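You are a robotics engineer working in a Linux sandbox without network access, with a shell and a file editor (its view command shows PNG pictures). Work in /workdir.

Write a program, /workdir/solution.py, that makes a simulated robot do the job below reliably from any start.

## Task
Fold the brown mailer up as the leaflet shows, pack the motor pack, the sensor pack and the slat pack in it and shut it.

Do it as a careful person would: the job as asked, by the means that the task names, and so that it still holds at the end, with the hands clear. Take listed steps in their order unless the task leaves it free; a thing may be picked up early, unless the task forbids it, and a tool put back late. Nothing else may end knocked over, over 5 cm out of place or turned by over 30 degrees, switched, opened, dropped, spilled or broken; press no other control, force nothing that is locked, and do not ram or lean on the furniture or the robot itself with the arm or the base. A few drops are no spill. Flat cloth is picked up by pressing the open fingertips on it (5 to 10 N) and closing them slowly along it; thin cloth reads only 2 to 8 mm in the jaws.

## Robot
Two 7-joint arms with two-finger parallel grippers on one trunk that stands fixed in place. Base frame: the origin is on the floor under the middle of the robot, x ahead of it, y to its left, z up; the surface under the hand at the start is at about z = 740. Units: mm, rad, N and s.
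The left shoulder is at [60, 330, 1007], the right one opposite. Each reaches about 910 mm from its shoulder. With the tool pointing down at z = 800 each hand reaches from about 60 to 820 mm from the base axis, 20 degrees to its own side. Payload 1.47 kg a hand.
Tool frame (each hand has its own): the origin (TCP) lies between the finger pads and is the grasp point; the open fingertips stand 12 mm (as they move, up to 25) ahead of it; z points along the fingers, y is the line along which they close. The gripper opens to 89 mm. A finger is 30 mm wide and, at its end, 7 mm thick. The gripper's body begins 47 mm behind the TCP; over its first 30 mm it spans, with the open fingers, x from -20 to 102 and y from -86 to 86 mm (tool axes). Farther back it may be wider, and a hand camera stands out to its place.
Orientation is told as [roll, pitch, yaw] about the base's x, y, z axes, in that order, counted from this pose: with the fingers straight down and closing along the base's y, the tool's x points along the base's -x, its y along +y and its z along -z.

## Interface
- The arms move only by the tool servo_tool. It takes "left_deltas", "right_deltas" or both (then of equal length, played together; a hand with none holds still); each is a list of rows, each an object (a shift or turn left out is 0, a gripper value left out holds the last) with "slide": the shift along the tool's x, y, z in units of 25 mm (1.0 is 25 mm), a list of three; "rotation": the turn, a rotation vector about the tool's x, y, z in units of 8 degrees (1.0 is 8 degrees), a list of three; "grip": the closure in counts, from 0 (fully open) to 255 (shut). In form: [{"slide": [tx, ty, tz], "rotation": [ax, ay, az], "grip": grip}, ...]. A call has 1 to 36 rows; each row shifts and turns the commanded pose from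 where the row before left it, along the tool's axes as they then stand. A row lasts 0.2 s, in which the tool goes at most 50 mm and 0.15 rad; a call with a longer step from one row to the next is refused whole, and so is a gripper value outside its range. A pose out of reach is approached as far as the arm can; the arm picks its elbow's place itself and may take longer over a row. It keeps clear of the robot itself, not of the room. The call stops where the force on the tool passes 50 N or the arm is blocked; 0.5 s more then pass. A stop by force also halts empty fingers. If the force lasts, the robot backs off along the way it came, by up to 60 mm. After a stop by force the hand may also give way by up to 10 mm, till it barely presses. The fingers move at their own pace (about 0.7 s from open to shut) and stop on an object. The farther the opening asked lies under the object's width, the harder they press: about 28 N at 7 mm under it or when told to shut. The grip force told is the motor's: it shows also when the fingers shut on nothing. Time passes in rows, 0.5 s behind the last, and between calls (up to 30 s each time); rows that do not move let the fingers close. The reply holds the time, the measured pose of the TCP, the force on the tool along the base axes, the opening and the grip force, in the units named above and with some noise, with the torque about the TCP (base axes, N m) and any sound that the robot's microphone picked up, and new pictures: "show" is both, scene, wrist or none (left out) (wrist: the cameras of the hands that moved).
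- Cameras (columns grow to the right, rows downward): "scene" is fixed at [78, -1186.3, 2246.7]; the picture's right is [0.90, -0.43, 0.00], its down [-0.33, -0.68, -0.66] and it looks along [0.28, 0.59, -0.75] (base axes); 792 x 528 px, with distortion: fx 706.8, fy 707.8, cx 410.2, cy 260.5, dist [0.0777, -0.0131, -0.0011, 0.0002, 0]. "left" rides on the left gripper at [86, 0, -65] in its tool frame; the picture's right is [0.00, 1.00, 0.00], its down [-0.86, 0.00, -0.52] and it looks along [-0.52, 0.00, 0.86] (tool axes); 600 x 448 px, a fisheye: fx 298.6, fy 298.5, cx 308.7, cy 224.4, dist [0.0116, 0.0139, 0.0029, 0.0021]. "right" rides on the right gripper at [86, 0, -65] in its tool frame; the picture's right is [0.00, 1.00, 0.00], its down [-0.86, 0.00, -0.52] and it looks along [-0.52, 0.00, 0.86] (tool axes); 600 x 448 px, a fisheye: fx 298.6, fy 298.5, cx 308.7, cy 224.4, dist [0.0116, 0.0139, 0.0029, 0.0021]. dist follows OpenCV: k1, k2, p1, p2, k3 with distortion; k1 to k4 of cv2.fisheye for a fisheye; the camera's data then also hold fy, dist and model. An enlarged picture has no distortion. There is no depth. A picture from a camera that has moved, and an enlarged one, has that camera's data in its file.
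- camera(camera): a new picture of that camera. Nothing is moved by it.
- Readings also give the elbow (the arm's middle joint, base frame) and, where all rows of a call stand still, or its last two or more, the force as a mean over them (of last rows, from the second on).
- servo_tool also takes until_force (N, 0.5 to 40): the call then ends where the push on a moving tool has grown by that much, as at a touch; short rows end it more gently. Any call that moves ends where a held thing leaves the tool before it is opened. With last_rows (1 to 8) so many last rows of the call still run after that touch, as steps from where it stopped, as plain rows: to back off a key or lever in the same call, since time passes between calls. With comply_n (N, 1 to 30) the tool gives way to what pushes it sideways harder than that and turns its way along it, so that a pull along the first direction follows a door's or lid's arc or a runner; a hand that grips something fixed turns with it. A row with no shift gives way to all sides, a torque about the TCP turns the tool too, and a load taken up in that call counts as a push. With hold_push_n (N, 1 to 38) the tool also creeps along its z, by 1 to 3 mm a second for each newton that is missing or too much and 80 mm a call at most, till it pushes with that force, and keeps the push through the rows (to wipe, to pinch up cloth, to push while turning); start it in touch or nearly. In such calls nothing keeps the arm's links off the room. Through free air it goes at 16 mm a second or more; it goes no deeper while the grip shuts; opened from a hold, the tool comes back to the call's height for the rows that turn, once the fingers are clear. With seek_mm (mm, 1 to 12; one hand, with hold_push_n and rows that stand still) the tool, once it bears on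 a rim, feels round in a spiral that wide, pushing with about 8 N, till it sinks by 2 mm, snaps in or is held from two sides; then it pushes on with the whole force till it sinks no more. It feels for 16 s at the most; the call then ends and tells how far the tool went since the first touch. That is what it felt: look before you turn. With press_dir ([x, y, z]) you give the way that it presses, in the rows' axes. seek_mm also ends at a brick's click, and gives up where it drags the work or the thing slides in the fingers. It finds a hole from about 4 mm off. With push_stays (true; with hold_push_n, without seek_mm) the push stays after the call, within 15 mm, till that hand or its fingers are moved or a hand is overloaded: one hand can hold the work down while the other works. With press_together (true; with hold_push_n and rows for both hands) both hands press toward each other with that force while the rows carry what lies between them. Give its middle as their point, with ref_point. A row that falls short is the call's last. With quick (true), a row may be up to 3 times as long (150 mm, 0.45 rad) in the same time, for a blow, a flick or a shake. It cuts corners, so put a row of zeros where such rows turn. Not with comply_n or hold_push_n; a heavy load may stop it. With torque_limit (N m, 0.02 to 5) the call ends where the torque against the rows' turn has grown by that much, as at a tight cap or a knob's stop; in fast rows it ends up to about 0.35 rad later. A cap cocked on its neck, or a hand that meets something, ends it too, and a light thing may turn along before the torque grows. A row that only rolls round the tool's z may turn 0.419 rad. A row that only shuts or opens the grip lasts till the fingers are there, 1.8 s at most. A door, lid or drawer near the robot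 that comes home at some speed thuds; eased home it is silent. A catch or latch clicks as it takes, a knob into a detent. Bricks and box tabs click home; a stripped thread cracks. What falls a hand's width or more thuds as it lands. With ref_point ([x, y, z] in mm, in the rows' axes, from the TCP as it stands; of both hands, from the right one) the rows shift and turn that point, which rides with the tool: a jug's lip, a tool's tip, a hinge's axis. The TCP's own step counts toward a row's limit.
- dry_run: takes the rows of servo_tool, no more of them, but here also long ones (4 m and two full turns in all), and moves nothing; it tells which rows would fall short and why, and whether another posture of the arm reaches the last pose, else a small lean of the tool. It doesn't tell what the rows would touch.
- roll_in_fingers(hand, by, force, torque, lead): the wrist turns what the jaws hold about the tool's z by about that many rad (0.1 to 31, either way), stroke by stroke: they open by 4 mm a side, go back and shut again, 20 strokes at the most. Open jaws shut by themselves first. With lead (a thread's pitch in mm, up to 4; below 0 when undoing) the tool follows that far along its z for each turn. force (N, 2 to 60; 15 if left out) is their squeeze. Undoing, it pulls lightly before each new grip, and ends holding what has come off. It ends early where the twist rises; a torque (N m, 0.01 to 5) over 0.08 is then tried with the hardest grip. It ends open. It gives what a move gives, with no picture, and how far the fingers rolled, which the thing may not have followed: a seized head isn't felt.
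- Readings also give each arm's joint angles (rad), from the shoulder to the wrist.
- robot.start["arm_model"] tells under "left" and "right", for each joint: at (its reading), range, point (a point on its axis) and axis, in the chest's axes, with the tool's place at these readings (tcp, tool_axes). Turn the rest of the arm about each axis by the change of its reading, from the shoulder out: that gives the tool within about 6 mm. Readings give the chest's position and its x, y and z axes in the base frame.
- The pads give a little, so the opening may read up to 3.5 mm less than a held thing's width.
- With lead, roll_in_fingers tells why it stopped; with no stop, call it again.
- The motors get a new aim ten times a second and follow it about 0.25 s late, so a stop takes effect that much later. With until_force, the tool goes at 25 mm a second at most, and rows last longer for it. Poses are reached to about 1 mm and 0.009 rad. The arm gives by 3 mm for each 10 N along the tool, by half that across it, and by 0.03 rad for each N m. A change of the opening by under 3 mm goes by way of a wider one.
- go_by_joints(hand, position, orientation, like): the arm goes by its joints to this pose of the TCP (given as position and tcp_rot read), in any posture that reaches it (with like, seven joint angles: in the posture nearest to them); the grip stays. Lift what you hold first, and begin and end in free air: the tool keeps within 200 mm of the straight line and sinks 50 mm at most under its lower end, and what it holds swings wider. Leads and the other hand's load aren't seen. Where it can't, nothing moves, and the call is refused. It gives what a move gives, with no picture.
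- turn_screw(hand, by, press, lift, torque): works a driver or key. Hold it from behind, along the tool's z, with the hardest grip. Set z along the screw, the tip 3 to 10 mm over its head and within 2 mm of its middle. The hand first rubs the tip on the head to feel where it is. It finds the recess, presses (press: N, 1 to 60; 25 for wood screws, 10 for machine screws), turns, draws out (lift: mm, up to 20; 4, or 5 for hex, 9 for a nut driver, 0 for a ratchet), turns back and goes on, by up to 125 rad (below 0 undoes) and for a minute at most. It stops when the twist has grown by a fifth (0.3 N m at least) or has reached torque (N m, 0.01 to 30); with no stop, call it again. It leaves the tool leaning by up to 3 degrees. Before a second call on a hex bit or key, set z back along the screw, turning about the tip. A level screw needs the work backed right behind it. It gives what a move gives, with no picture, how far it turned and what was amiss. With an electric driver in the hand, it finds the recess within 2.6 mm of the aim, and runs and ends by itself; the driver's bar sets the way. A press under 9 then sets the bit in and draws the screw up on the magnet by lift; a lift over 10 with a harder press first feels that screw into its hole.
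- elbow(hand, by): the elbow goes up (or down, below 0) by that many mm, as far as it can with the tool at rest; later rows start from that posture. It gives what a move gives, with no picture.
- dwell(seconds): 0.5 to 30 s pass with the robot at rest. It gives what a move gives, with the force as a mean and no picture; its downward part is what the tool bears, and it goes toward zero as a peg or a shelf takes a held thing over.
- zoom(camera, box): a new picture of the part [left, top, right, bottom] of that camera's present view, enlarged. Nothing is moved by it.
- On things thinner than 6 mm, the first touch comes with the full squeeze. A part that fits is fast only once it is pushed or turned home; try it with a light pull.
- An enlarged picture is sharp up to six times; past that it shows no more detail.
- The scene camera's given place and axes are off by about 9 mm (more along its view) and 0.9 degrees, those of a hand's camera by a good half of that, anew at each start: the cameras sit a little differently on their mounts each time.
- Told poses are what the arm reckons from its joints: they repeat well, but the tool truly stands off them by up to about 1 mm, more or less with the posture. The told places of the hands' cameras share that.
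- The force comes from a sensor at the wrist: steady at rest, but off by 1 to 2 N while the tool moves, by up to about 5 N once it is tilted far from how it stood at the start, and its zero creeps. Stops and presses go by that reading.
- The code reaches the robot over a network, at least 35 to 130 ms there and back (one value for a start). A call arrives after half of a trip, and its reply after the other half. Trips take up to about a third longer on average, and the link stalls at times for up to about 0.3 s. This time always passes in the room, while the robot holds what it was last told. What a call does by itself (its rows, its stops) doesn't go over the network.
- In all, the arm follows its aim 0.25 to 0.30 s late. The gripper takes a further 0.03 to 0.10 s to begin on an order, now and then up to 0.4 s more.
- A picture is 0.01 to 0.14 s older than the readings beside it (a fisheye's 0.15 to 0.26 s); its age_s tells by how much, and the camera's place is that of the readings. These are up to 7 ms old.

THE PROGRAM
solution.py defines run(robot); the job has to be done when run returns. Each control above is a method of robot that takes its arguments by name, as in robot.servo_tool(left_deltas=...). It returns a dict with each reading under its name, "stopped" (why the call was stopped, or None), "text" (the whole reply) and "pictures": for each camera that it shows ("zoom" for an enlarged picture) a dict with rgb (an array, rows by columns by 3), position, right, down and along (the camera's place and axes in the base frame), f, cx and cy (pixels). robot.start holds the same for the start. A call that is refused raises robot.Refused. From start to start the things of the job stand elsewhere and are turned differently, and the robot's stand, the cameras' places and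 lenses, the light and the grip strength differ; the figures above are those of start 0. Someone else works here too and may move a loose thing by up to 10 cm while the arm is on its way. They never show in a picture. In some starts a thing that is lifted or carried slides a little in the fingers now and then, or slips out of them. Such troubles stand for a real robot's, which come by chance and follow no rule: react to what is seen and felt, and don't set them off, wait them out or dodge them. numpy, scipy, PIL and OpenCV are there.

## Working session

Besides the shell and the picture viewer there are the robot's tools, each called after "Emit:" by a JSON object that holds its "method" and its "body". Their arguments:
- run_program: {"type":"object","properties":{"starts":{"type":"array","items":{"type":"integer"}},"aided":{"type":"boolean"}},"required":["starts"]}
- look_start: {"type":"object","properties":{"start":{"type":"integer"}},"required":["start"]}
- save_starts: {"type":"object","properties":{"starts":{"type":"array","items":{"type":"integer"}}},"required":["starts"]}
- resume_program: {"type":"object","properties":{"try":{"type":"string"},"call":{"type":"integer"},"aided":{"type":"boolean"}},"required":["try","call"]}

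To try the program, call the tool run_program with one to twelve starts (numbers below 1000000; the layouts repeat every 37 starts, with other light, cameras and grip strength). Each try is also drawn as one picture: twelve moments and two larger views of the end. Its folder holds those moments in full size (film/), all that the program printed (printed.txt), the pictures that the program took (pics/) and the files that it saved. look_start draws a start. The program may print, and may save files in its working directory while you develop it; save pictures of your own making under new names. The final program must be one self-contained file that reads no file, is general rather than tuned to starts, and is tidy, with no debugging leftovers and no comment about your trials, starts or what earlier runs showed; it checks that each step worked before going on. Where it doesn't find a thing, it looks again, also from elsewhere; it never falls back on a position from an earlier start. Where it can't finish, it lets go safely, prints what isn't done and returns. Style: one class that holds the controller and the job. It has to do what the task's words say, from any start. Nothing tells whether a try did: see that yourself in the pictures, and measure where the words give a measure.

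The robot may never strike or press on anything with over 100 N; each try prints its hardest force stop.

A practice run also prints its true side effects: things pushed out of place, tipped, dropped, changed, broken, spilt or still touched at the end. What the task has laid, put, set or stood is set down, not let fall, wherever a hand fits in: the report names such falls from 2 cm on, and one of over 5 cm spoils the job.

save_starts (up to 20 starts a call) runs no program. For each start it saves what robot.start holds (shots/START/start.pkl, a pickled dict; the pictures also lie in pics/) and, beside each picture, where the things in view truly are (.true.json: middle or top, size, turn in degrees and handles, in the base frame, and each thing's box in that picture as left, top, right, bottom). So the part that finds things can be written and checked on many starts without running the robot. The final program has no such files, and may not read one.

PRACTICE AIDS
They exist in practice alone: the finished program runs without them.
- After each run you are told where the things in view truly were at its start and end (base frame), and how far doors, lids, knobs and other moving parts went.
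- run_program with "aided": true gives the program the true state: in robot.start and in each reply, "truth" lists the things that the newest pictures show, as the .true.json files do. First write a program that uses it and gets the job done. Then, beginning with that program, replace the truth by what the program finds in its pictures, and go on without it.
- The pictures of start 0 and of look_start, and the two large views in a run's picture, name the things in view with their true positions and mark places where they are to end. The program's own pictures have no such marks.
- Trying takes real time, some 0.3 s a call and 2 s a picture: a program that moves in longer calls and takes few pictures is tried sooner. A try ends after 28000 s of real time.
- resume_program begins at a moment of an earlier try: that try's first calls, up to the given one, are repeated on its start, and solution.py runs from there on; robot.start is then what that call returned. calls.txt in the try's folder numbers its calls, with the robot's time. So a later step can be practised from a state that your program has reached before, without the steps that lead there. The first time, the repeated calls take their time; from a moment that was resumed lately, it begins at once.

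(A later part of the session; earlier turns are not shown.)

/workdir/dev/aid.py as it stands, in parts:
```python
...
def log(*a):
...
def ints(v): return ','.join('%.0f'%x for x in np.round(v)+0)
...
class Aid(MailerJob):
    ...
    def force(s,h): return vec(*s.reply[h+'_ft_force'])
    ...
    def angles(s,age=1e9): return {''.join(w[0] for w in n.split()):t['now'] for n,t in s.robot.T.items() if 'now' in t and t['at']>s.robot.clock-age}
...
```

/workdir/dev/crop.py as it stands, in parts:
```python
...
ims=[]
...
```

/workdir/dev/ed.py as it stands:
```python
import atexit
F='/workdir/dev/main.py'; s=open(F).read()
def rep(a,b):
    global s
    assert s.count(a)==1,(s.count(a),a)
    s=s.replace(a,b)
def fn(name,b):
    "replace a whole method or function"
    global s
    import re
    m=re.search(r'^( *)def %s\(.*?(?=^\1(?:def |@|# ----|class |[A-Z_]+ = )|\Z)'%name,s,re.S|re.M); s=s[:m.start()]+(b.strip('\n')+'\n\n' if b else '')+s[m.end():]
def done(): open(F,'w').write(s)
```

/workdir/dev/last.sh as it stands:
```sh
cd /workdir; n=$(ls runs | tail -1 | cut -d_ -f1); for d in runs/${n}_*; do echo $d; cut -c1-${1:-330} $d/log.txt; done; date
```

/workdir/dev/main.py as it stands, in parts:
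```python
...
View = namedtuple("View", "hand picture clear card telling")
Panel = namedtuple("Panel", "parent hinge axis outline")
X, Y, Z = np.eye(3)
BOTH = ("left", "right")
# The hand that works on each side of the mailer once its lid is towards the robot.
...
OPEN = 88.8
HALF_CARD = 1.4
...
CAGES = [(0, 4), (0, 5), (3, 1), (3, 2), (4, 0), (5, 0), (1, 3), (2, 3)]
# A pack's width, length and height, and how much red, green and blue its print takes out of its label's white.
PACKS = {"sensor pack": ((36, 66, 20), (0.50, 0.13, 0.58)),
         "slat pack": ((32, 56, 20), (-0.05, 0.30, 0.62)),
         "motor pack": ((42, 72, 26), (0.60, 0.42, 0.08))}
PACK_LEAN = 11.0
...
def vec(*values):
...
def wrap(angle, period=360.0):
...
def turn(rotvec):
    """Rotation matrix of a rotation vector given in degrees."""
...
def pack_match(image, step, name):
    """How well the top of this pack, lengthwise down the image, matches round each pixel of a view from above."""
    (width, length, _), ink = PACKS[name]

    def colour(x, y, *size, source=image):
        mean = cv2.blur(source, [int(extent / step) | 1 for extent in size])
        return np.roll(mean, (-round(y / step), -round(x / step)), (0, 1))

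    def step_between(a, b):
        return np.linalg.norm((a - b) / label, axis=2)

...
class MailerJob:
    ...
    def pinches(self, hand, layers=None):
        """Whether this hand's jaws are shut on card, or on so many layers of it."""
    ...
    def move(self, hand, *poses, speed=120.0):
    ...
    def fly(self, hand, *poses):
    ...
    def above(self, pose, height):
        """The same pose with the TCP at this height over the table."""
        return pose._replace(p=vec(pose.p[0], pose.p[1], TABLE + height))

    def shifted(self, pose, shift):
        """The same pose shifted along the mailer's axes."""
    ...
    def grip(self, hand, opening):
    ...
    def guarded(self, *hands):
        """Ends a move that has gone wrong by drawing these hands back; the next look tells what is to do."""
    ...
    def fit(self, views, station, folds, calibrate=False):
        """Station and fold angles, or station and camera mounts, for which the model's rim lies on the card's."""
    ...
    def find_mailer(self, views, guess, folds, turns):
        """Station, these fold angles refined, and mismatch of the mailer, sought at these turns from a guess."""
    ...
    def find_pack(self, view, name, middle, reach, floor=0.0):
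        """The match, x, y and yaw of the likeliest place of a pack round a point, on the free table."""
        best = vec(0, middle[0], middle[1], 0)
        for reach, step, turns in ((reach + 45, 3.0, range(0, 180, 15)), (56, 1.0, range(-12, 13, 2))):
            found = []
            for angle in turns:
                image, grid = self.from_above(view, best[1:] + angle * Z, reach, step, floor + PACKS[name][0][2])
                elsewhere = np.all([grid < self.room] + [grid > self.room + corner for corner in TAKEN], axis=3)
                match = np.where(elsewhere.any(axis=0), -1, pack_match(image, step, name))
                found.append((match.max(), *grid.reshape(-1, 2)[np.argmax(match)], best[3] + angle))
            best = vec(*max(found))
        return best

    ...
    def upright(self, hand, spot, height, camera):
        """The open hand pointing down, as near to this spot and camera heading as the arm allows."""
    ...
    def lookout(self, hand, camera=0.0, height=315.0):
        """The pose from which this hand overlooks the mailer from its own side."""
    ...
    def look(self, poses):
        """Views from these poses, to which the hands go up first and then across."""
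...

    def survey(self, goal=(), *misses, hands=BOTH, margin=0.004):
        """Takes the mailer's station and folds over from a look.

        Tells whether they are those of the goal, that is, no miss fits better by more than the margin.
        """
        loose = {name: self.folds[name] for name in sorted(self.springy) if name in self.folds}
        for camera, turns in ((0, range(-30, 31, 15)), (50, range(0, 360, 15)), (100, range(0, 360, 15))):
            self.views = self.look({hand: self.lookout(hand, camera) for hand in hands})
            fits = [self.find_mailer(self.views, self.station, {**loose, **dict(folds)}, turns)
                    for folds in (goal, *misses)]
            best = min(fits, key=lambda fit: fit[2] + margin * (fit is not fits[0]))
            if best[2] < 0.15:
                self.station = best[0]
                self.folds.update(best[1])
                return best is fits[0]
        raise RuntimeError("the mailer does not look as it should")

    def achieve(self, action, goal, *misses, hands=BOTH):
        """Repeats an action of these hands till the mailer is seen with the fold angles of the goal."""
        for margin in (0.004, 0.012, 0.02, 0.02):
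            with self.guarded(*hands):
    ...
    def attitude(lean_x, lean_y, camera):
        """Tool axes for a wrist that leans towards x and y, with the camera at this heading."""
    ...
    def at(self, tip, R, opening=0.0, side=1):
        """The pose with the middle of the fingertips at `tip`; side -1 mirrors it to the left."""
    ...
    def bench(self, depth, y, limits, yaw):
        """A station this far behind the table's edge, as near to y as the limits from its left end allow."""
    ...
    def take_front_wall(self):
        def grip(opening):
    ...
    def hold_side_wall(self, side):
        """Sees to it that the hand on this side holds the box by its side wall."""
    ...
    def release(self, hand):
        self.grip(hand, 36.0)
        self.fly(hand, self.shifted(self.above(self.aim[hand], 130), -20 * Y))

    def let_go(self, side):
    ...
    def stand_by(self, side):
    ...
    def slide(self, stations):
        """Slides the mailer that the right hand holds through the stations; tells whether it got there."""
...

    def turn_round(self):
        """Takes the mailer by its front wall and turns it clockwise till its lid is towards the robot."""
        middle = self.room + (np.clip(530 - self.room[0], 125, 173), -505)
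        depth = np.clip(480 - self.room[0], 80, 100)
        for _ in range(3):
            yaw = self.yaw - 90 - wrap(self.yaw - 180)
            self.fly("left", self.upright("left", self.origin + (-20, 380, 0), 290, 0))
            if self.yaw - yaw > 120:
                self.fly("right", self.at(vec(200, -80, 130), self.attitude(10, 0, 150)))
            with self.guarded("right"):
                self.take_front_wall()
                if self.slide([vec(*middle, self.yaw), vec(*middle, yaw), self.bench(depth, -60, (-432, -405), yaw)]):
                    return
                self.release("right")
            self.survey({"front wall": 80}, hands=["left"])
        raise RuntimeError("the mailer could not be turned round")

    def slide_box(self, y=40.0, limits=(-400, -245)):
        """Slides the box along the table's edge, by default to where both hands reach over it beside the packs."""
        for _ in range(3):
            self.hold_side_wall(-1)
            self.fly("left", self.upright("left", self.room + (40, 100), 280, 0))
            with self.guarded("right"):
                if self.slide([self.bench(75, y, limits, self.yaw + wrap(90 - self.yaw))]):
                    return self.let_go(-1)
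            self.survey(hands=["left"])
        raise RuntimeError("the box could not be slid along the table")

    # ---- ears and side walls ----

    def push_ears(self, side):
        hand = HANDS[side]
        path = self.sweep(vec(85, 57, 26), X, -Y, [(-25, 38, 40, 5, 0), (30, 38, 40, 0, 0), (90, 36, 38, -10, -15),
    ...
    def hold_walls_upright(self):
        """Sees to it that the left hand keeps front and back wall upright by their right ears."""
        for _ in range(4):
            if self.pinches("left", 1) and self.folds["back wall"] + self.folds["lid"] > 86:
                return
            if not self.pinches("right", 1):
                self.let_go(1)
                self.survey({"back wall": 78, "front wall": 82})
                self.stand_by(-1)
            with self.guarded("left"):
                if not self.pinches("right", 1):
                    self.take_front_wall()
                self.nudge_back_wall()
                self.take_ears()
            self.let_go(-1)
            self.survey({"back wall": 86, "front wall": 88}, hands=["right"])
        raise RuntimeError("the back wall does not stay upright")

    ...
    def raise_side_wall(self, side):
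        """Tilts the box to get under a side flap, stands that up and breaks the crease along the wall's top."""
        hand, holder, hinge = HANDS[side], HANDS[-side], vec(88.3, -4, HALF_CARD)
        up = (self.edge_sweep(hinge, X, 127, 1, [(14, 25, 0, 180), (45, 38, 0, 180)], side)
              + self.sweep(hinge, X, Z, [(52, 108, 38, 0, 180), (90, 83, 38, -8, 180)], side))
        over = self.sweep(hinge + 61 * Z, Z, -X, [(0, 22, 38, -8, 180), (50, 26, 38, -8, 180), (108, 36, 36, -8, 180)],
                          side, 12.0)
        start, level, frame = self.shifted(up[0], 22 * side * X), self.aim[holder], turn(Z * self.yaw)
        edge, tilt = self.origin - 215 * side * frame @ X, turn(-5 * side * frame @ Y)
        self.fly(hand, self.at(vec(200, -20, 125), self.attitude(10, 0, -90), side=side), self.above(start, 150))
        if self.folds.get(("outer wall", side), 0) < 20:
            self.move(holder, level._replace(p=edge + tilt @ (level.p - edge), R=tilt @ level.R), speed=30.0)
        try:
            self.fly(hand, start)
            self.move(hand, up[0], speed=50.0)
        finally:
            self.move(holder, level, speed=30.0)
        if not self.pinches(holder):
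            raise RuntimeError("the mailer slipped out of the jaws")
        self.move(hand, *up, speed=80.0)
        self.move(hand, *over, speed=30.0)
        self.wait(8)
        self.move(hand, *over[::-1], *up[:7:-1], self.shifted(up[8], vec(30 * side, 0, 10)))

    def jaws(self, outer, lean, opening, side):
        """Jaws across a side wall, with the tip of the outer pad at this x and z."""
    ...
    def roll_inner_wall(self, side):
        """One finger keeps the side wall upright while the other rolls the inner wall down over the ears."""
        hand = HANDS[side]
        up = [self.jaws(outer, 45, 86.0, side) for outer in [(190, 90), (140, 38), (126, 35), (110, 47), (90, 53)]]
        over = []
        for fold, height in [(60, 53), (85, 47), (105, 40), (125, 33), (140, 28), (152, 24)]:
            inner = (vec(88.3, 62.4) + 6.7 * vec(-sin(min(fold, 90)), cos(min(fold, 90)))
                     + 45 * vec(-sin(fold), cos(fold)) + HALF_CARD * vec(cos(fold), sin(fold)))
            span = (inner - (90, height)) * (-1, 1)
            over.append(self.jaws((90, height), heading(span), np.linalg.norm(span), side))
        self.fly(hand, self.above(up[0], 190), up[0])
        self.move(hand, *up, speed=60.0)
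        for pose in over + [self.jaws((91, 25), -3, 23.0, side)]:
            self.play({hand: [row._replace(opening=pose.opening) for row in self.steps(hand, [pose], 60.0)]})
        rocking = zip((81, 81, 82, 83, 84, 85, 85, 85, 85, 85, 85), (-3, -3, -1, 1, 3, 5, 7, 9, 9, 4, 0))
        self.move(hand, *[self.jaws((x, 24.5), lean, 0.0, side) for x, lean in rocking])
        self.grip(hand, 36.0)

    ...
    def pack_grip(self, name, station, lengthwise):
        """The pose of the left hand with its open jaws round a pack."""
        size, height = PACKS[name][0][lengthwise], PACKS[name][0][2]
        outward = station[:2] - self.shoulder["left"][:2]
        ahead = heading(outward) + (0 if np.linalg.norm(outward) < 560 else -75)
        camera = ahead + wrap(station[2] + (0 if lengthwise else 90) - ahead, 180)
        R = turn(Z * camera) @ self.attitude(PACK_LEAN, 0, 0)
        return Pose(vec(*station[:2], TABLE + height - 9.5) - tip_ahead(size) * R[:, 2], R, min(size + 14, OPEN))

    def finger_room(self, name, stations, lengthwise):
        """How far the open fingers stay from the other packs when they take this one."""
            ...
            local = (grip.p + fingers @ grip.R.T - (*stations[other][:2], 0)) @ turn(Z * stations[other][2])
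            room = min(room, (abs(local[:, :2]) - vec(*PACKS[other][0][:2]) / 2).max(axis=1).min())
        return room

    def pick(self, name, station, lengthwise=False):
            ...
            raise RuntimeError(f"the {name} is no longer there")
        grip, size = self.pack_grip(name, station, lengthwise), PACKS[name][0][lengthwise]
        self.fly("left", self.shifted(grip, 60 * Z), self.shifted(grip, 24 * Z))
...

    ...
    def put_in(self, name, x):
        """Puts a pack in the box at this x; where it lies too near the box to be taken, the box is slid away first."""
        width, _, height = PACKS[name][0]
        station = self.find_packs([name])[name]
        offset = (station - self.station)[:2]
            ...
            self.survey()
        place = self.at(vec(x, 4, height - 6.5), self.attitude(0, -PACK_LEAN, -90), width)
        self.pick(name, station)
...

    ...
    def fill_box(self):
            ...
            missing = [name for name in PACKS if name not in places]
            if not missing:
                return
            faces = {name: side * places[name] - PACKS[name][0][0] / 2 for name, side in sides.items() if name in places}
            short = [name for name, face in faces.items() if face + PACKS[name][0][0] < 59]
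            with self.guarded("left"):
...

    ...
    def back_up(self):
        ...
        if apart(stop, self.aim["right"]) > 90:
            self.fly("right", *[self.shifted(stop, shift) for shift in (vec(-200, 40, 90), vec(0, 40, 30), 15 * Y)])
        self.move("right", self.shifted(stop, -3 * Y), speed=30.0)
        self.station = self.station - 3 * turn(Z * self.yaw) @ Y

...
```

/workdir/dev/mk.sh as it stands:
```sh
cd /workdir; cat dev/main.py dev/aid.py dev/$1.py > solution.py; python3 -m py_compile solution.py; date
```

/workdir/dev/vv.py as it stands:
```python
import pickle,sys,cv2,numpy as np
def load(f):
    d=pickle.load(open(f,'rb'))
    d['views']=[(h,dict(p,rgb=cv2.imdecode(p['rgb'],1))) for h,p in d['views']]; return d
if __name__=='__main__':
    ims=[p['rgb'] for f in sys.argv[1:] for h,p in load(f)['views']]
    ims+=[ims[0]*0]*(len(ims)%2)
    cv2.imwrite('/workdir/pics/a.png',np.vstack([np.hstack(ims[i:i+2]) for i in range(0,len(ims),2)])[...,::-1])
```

View /workdir/pics/a.png

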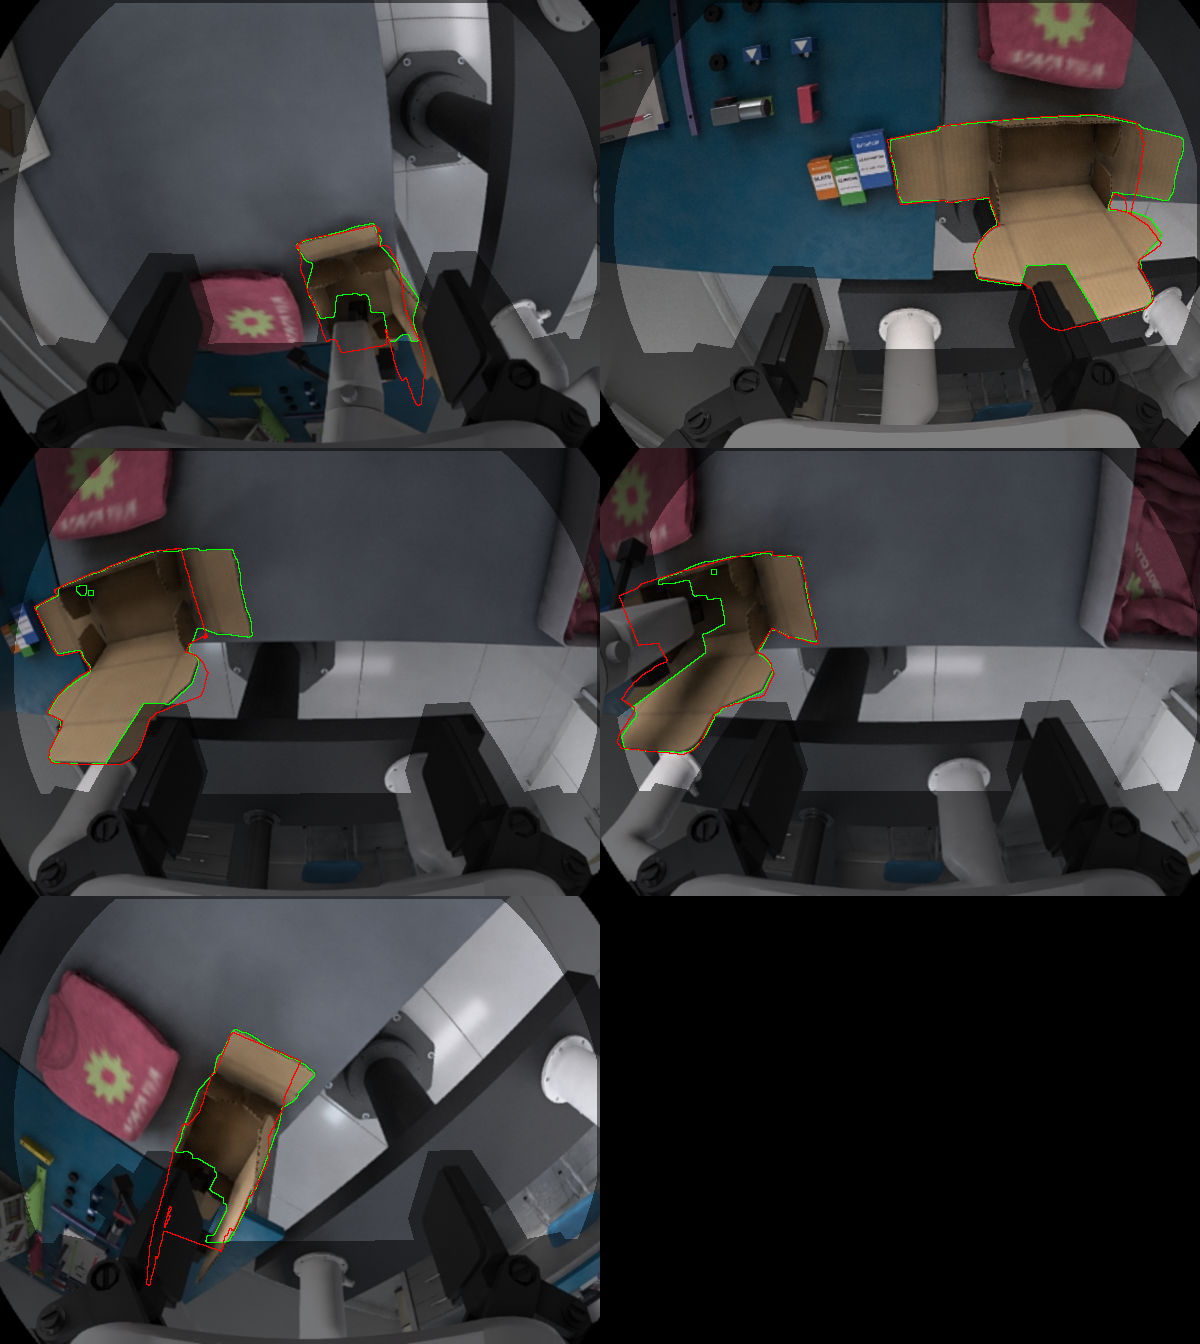

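```bash
cd /workdir && cp dev/main.py dev/main_v4.py
cd dev && python3 - <<'E'
from ed import *
rep('(90, 83, 38, -8, 180)], side))','(90, 96, 38, -8, 180)], side))')
rep('[(0, 22, 38, -8, 180), (50, 26, 38, -8, 180), (108, 36, 36, -8, 180)]','[(0, 35, 38, -8, 180), (50, 33, 38, -8, 180), (108, 36, 36, -8, 180)]')
rep('''            self.fly("right", *[self.shifted(stop, shift) for shift in (vec(-200, 40, 90), vec(0, 40, 30), 15 * Y)])
''','''            self.fly("right", self.at(vec(-200, 112, 150), self.attitude(0, 8, 90), 70.0),
                     self.shifted(stop, vec(0, 36, 30)), self.shifted(stop, 15 * Y))
''')
fn('survey','''
    def survey(self, goal=(), *misses, hands=BOTH, margin=0.004):
        """Takes the mailer's station and folds over from a look, repeated if it is not where it was expected.

        Tells whether the folds are those of the goal, that is, no miss fits better by more than the margin.
        """
        loose = {name: self.folds[name] for name in sorted(self.springy) if name in self.folds}
        for camera, swing, limit in ((0, 30, 0.13), (0, 180, 0.1), (50, 180, 0.12), (100, 180, 0.12), (25, 180, 0.16)):
            self.views = self.look({hand: self.lookout(hand, camera) for hand in hands})
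            fits = [self.find_mailer(self.views, self.station, {**loose, **dict(folds)}, range(-swing, swing + 1, 15))
                    for folds in (goal, *misses)]
            station, folds, mismatch = best = min(fits, key=lambda fit: fit[2] + margin * (fit is not fits[0]))
            expected = np.hypot(*(station - self.station)[:2]) < 45
            if mismatch < 0.22:
                self.station = station
            if mismatch < limit and expected:
                self.folds.update(folds)
                return best is fits[0]
        raise RuntimeError("the mailer does not look as it should")
''')
fn('turn_round','''
    def turn_round(self):
        """Takes the mailer by its front wall and turns it clockwise till its lid is towards the robot."""
        middle = self.room + (np.clip(530 - self.room[0], 125, 173), -505)
        depth = np.clip(480 - self.room[0], 80, 100)
        for _ in range(3):
            yaw = self.yaw - 90 - wrap(self.yaw - 180)
            way = [vec(*middle, self.yaw), vec(*middle, yaw)] if abs(self.yaw - yaw) > 25 else []
            self.fly("left", self.upright("left", self.origin + (-20, 380, 0), 290, 0))
            if self.yaw - yaw > 120:
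                self.fly("right", self.at(vec(200, -80, 130), self.attitude(10, 0, 150)))
            with self.guarded("right"):
                self.take_front_wall()
                if self.slide(way + [self.bench(depth, -60, (-432, -405), yaw)]):
                    return
                self.release("right")
            self.survey({"front wall": 80}, hands=["left"])
        raise RuntimeError("the mailer could not be turned round")
''')
rep('''                self.stand_by(-1)
            with self.guarded("left"):
                if not self.pinches("right", 1):
                    self.take_front_wall()
''','''                self.stand_by(-1)
                self.turn_round()
            with self.guarded("left"):
''')
done()
E
cat > x1.py <<'E'
class A(Aid):
    watch=False
    def send(s,paths,**o):
        t=super().send(paths,**o)
        if s.watch:
            s.robot.camera(camera='scene'); s.robot.camera(camera='right'); s.robot.camera(camera='left'); a=s.angles(1.5)
            log('  #%d'%s.robot.n,'F',ints(turn(Z*s.yaw).T@s.force('left')),'o',s.reply['left_opening'],*['%s=%.0f'%(k,a[k]) for k in('row','rwt','riw','rbe','rfe','bw','fw') if k in a])
        return t
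    def test(s):
        s.watch=True; s.roll_inner_wall(1)
E
python3 rs.py 055_start373 241 'test()' x1.py
```

```text
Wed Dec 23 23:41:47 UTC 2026
```

Emit:
{"method": "resume_program", "body": {"try": "055_start373", "call": 241, "aided": true}}

```text
start 373: the program ran to its end; ended at 599 s after 44 calls; force stops 0; side effects: mailer right side is still touched; mailer right roll is still touched; mailer right inner is still touched; mailer left side is still touched; mailer left inner is still touched; picture: runs/057_start373/film.png
truly, at the start (base frame, mm): brown mailer middle [611.0, -179.0, 741.0], turned -92.0 degrees; motor pack middle [401.0, -6.0, 753.0], turned -37.0 degrees; brown mailer inside top [615.0, -179.0, 743.0], turned -92.0 degrees; sensor pack middle [469.0, 112.0, 750.0], turned 92.0 degrees; slat pack middle [464.0, 214.0, 750.0], turned -31.0 degrees; brown mailer right front ear middle [523.0, -284.0, 741.0], turned to -0.0 degrees (shut 90.0, open 0.0); brown mailer front wall middle [527.0, -176.0, 741.0], turned to 0.0 degrees (shut 90.0, open 0.0); folded pink t-shirt middle [650.0, 147.0, 771.0], turned -89.0 degrees; brown mailer right outer wall middle [606.0, -298.0, 741.0], turned to -0.0 degrees (shut 90.0, open 0.0); brown mailer left front ear middle [532.0, -67.0, 741.0], turned to -0.0 degrees (shut 90.0, open 0.0); folded pink t-shirt middle [658.0, 152.0, 750.0], turned -91.0 degrees; brown mailer right wall top middle [604.0, -332.0, 741.0], turned to 0.0 degrees (shut 90.0, open 0.0); brown mailer right inner wall middle [603.0, -365.0, 741.0], turned to 0.0 degrees (shut 90.0, open 0.0); motor clamp middle [500.0, 455.0, 758.0], turned -90.0 degrees; brown mailer left inner wall middle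 [619.0, 7.0, 741.0], turned to 0.0 degrees (shut 90.0, open 0.0); brown mailer left outer wall middle [616.0, -60.0, 741.0], turned to -0.0 degrees (shut 90.0, open 0.0)
truly, at the end (base frame, mm): brown mailer middle [456.0, -105.0, 742.0], turned 90.0 degrees; motor pack middle [436.0, 240.0, 753.0], turned 90.0 degrees; brown mailer inside top [452.0, -105.0, 744.0], turned 90.0 degrees; sensor pack middle [393.0, 346.0, 750.0], turned 90.0 degrees; brown mailer right inner wall middle [457.0, -35.0, 797.0], turned to 121.4 degrees (shut 90.0, open 0.0); brown mailer left wall top middle [456.0, -190.0, 803.0], turned to 88.1 degrees (shut 90.0, open 0.0); brown mailer left front ear middle [487.0, -190.0, 772.0], turned to 89.5 degrees (shut 90.0, open 0.0); brown mailer right wall top middle [457.0, -9.0, 807.0], turned to 3.0 degrees (shut 90.0, open 0.0); brown mailer right outer wall middle [457.0, -13.0, 774.0], turned to 82.6 degrees (shut 90.0, open 0.0); brown mailer left inner wall middle [456.0, -187.0, 773.0], turned to 92.4 degrees (shut 90.0, open 0.0); brown mailer left outer wall middle [456.0, -193.0, 772.0], turned to 89.6 degrees (shut 90.0, open 0.0); brown mailer right front ear middle [488.0, -22.0, 773.0], turned to 93.7 degrees (shut 90.0, open 0.0); brown mailer left back ear middle [425.0, -190.0, 771.0], turned to 89.5 degrees (shut 90.0, open 0.0); brown mailer front wall middle [512.0, -105.0, 772.0], turned to 88.0 degrees (shut 90.0, open 0.0); brown mailer right lid wing middle [402.0, -6.0, 857.0], turned to 1.2 degrees (shut 90.0, open 0.0); brown mailer back wall middle [402.0, -104.0, 773.0], turned to 88.5 degrees (shut 90.0, open 0.0)
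truly, parts that move: brown mailer right front ear turns from 90 (shut) to 0 (open) degrees: -0 at the start, -3.7 to 159 on the way, 93.7 at the end; brown mailer front wall turns from 90 (shut) to 0 (open) degrees: 0 at the start, 0 to 136.2 on the way, 88 at the end; brown mailer right outer wall turns from 90 (shut) to 0 (open) degrees: -0 at the start, -0 to 90.4 on the way, 82.6 at the end; brown mailer left front ear turns from 90 (shut) to 0 (open) degrees: -0 at the start, -3.7 to 157.3 on the way, 89.5 at the end; brown mailer right wall top turns from 90 (shut) to 0 (open) degrees: 0 at the start, 0 to 98.8 on the way, 3 at the end; brown mailer right inner wall turns from 90 (shut) to 0 (open) degrees: 0 at the start, 0 to 121.4 on the way, 121.4 at the end; brown mailer left inner wall turns from 90 (shut) to 0 (open) degrees: 0 at the start, 0 to 109 on the way, 92.4 at the end; brown mailer left outer wall turns from 90 (shut) to 0 (open) degrees: -0 at the start, -0.1 to 90.4 on the way, 89.6 at the end
```

```bash
cd /workdir && sh dev/last.sh; ls runs/057*/pics/*left.png
```

```text
runs/057_start373
  #245 F 0,0,0 o 88.8 row=51 rwt=58 riw=2 bw=88 fw=88
  #249 F 1,-1,-1 o 88.8 row=85 rwt=58 riw=2 rbe=89 rfe=89 fw=88
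  #253 F 4,1,0 o 70.4 row=73 rwt=65 riw=3 rbe=88 rfe=89 fw=88
  #257 F 6,3,6 o 68.0 row=74 rwt=79 riw=6 rbe=88 rfe=89 fw=88
  #261 F 5,6,14 o 67.2 row=75 rwt=86 riw=8 rbe=88 rfe=89 fw=88
  #265 F 2,5,15 o 66.8 row=75 rwt=93 riw=12 rbe=88 rfe=89 fw=88
  #269 F 0,2,9 o 58.0 row=79 rwt=11 riw=111 rbe=88 rfe=88 fw=88
  #273 F 0,4,14 o 56.4 row=79 rwt=9 riw=114 rbe=90 rfe=90 fw=88
  #277 F -5,2,10 o 56.4 row=80 rwt=8 riw=115 rbe=92 rfe=91 fw=88
  #281 F -9,1,6 o 53.2 row=82 rwt=3 riw=121 rbe=94 rfe=93 bw=88 fw=88
  #285 F -11,0,3 o 53.2 row=83 rwt=3 riw=121 rbe=94 rfe=94 bw=88 fw=88
END 598.2 bw=88 fw=88 lbe=90 lfe=90 liw=92 low=90 lwt=88 rbe=94 rfe=94 riw=121 row=83 rwt=3
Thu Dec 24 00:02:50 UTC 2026
runs/057_start373/pics/288_left.png
runs/057_start373/pics/292_left.png
runs/057_start373/pics/296_left.png
runs/057_start373/pics/300_left.png
runs/057_start373/pics/304_left.png
runs/057_start373/pics/308_left.png
runs/057_start373/pics/312_left.png
runs/057_start373/pics/316_left.png
runs/057_start373/pics/320_left.png
runs/057_start373/pics/324_left.png
runs/057_start373/pics/328_left.png
```

```bash
cd /workdir/dev && python3 - <<'E'
from ed import *
rep('''[self.jaws(outer, 45, 86.0, side) for outer in [(190, 90), (140, 38), (126, 35), (110, 47), (90, 53)]]''',
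    '''[self.jaws(outer, 47, 58.0, side) for outer in [(195, 80), (168, 40), (126, 35), (110, 45), (90, 53)]]''')
done()
E
python3 rs.py 055_start373 241 'test()' x1.py
```

```text
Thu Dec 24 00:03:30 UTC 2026
```

Emit:
{"method": "resume_program", "body": {"try": "055_start373", "call": 241, "aided": true}}

```text
start 373: the program ran to its end; ended at 601 s after 44 calls; force stops 0; side effects: mailer left side is still touched; mailer left inner is still touched; picture: runs/058_start373/film.png
truly, at the start (base frame, mm): brown mailer middle [611.0, -179.0, 741.0], turned -92.0 degrees; motor pack middle [401.0, -6.0, 753.0], turned -37.0 degrees; brown mailer inside top [615.0, -179.0, 743.0], turned -92.0 degrees; sensor pack middle [469.0, 112.0, 750.0], turned 92.0 degrees; slat pack middle [464.0, 214.0, 750.0], turned -31.0 degrees; brown mailer right front ear middle [523.0, -284.0, 741.0], turned to -0.0 degrees (shut 90.0, open 0.0); brown mailer front wall middle [527.0, -176.0, 741.0], turned to 0.0 degrees (shut 90.0, open 0.0); folded pink t-shirt middle [650.0, 147.0, 771.0], turned -89.0 degrees; brown mailer right outer wall middle [606.0, -298.0, 741.0], turned to -0.0 degrees (shut 90.0, open 0.0); brown mailer left front ear middle [532.0, -67.0, 741.0], turned to -0.0 degrees (shut 90.0, open 0.0); folded pink t-shirt middle [658.0, 152.0, 750.0], turned -91.0 degrees; brown mailer right wall top middle [604.0, -332.0, 741.0], turned to 0.0 degrees (shut 90.0, open 0.0); brown mailer right inner wall middle [603.0, -365.0, 741.0], turned to 0.0 degrees (shut 90.0, open 0.0); motor clamp middle [500.0, 455.0, 758.0], turned -90.0 degrees; brown mailer left inner wall middle [619.0, 7.0, 741.0], turned to 0.0 degrees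 (shut 90.0, open 0.0); brown mailer left outer wall middle [616.0, -60.0, 741.0], turned to -0.0 degrees (shut 90.0, open 0.0)
truly, at the end (base frame, mm): brown mailer middle [457.0, -112.0, 742.0], turned 90.0 degrees; motor pack middle [436.0, 240.0, 753.0], turned 90.0 degrees; brown mailer inside top [453.0, -112.0, 743.0], turned 90.0 degrees; sensor pack middle [393.0, 346.0, 750.0], turned 90.0 degrees; brown mailer right wall top middle [457.0, -26.0, 803.0], turned to 78.5 degrees (shut 90.0, open 0.0); brown mailer right inner wall middle [457.0, -30.0, 774.0], turned to 100.7 degrees (shut 90.0, open 0.0); brown mailer right outer wall middle [457.0, -23.0, 772.0], turned to 89.6 degrees (shut 90.0, open 0.0); brown mailer left wall top middle [457.0, -197.0, 803.0], turned to 88.4 degrees (shut 90.0, open 0.0); brown mailer left front ear middle [489.0, -197.0, 772.0], turned to 89.5 degrees (shut 90.0, open 0.0); brown mailer right front ear middle [489.0, -27.0, 772.0], turned to 89.5 degrees (shut 90.0, open 0.0); brown mailer left inner wall middle [457.0, -194.0, 773.0], turned to 92.1 degrees (shut 90.0, open 0.0); brown mailer left outer wall middle [457.0, -200.0, 773.0], turned to 89.9 degrees (shut 90.0, open 0.0); brown mailer left back ear middle [426.0, -197.0, 772.0], turned to 89.5 degrees (shut 90.0, open 0.0); brown mailer right lid wing middle [401.0, -12.0, 855.0], turned to 1.2 degrees (shut 90.0, open 0.0); brown mailer front wall middle [513.0, -112.0, 772.0], turned to 87.5 degrees (shut 90.0, open 0.0); brown mailer left lid wing middle [401.0, -211.0, 856.0], turned to 0.2 degrees (shut 90.0, open 0.0)
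truly, parts that move: brown mailer right front ear turns from 90 (shut) to 0 (open) degrees: -0 at the start, -0 to 89.5 on the way, 89.5 at the end; brown mailer front wall turns from 90 (shut) to 0 (open) degrees: 0 at the start, 0 to 87.5 on the way, 87.5 at the end; brown mailer right outer wall turns from 90 (shut) to 0 (open) degrees: -0 at the start, -0 to 89.8 on the way, 89.6 at the end; brown mailer left front ear turns from 90 (shut) to 0 (open) degrees: -0 at the start, -0 to 89.8 on the way, 89.5 at the end; brown mailer right wall top turns from 90 (shut) to 0 (open) degrees: 0 at the start, 0 to 98.8 on the way, 78.5 at the end; brown mailer right inner wall turns from 90 (shut) to 0 (open) degrees: 0 at the start, 0 to 105.7 on the way, 100.7 at the end; brown mailer left inner wall turns from 90 (shut) to 0 (open) degrees: 0 at the start, 0 to 92.1 on the way, 92.1 at the end; brown mailer left outer wall turns from 90 (shut) to 0 (open) degrees: -0 at the start, -0 to 90.3 on the way, 89.9 at the end
```

```bash
cd /workdir && sh dev/last.sh
```

```text
runs/058_start373
  #245 F 0,0,0 o 58.4 row=51 rwt=58 riw=2 rfe=89 bw=88 fw=88
  #249 F 1,0,-1 o 58.8 row=85 rwt=58 riw=2 rbe=89 rfe=89 fw=88
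  #253 F 1,-1,0 o 58.8 row=87 rwt=65 riw=2 rbe=89 rfe=89 fw=88
  #257 F 0,-1,0 o 56.8 row=88 rwt=85 riw=5 rbe=89 rfe=89 fw=88
  #261 F 0,0,1 o 54.0 row=88 rwt=98 riw=10 rbe=89 rfe=89 bw=88 fw=88
  #265 F 0,0,2 o 46.0 row=88 rwt=99 riw=27 rfe=89 bw=88 fw=88
  #269 F -2,-1,1 o 38.4 row=89 rwt=98 riw=43 rfe=89 bw=88 fw=88
  #273 F -2,0,2 o 30.8 row=89 rwt=98 riw=55 rfe=89 bw=88 fw=88
  #277 F -3,0,0 o 25.2 row=89 rwt=98 riw=63 rfe=89 fw=88
  #281 F -2,0,3 o 9.2 row=90 rwt=74 riw=106 rbe=90 rfe=90 fw=88
  #285 F 0,0,-1 o 36.4 row=90 rwt=78 riw=101 rbe=90 rfe=90 fw=88
END 600.1 bw=88 fw=88 lbe=90 lfe=90 liw=92 low=90 lwt=88 rbe=90 rfe=90 riw=101 row=90 rwt=78
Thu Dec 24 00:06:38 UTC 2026
```

```bash
cd /workdir/dev && python3 - <<'E'
from ed import *
rep('''        self.grip(hand, 36.0)

    def seat_tabs''','''        self.grip(hand, 36.0 if self.pinches(hand, 3) else OPEN)

    def seat_tabs''')
rep('''Panel = namedtuple("Panel", "parent hinge axis outline")
''','''Panel = namedtuple("Panel", "parent hinge axis outline")
Pack = namedtuple("Pack", "size grip_height ink")
''')
rep('''# A pack's width, length and height, and how much red, green and blue its print takes out of its label's white.
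PACKS = {"sensor pack": ((36, 66, 20), (0.50, 0.13, 0.58)),
         "slat pack": ((32, 56, 20), (-0.05, 0.30, 0.62)),
         "motor pack": ((42, 72, 26), (0.60, 0.42, 0.08))}''','''# A pack's ink is how much red, green and blue its print takes out of its label's white.
PACKS = {"sensor pack": Pack((36, 66, 20), 10.5, (0.50, 0.13, 0.58)),
         "slat pack": Pack((32, 56, 20), 10.5, (-0.05, 0.30, 0.62)),
         "motor pack": Pack((42, 72, 26), 18.7, (0.60, 0.42, 0.08))}''')
rep('(width, length, _), ink = PACKS[name]','(width, length, _), _, ink = PACKS[name]')
rep('floor + PACKS[name][0][2])','floor + PACKS[name].size[2])')
rep('size, height = PACKS[name][0][lengthwise], PACKS[name][0][2]','size, height = PACKS[name].size[lengthwise], PACKS[name].grip_height')
rep('TABLE + height - 9.5)','TABLE + height)')
rep('vec(*PACKS[other][0][:2])','vec(*PACKS[other].size[:2])')
rep('lengthwise), PACKS[name][0][lengthwise]','lengthwise), PACKS[name].size[lengthwise]')
rep('''        width, _, height = PACKS[name][0]
        station = self.find_packs''','''        (width, *_), height, _ = PACKS[name]
        station = self.find_packs''')
rep('vec(x, 4, height - 6.5)','vec(x, 4, height + 2 * HALF_CARD)')
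rep('width, _, height = PACKS[name][0]\n','width, _, height = PACKS[name].size\n')
rep('- PACKS[name][0][0] / 2','- PACKS[name].size[0] / 2')
rep('face + PACKS[name][0][0]','face + PACKS[name].size[0]')
rep('''            if not missing:
                return
''','''            if not missing:
                return self.slide_box()
''')
fn('slide_box','''
    def slide_box(self, y=40.0, limits=(-400, -245)):
        """Slides the box along the table's edge, by default to where both hands reach over it beside the packs."""
        goal = self.bench(75, y, limits, self.yaw + wrap(90 - self.yaw))
        for _ in range(4):
            if self.stands_at(goal):
                return
            self.hold_side_wall(-1)
            self.fly("left", self.upright("left", self.room + (40, 100), 280, 0))
            with self.guarded("right"):
                self.slide([goal])
                self.let_go(-1)
            self.survey(hands=["left"])
        raise RuntimeError("the box could not be slid along the table")
''')
fn('slide','''
    def stands_at(self, station):
        error = self.station - station
        return np.hypot(*error[:2]) < 25 and abs(wrap(error[2])) < 10

    def slide(self, stations):
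        """Slides the mailer that the right hand holds through the stations."""
        frame, held, path = turn(Z * self.yaw), self.aim["right"], []
        spot, R = frame.T @ (held.p - self.origin), frame.T @ held.R
        for station in stations:
            for self.station in np.linspace(self.station, station, int(abs(station[2] - self.yaw) / 7) + 2)[1:]:
                frame = turn(Z * self.yaw)
                path.append(held._replace(p=self.origin + frame @ spot, R=frame @ R))
        self.move("right", *path, speed=90.0)
''')
rep('''            way = [vec(*middle, self.yaw), vec(*middle, yaw)] if abs(self.yaw - yaw) > 25 else []
''','''            way = [vec(*middle, self.yaw), vec(*middle, yaw)] if abs(self.yaw - yaw) > 25 else []
            goal = self.bench(depth, -60, (-432, -405), yaw)
''')
rep('''                if self.slide(way + [self.bench(depth, -60, (-432, -405), yaw)]):
                    return
                self.release("right")
            self.survey({"front wall": 80}, hands=["left"])
''','''                self.slide(way + [goal])
            self.survey({"front wall": 88}, hands=["left"])
            if self.pinches("right", 1) and self.stands_at(goal):
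                return
            self.release("right")
''')
done()
E
grep -n "PACKS\[[a-z]*\]\[" main.py; sh mk.sh t1; cd ..; for a in 0,-100,550,-250,-60 100,0,650,-200,100; do python3 dev/mock.py $a | tail -8 | cut -c1-200; done
```

```text
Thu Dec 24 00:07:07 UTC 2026
0,-100,550,-250,-60 797 s 341 calls
   steer left shirt -4.6 
   push_ears left shirt 2.3 
   crease_lid hands 13.3 
   tuck_in hands 10.8 
   press_lid left mailer -1.7 pad

100,0,650,-200,100 821 s 348 calls
   steer left shirt -3.6 
   push_ears left shirt 7.4 
   crease_lid hands 13.3 
   tuck_in hands 10.8 
   press_lid left mailer -1.7 pad
```

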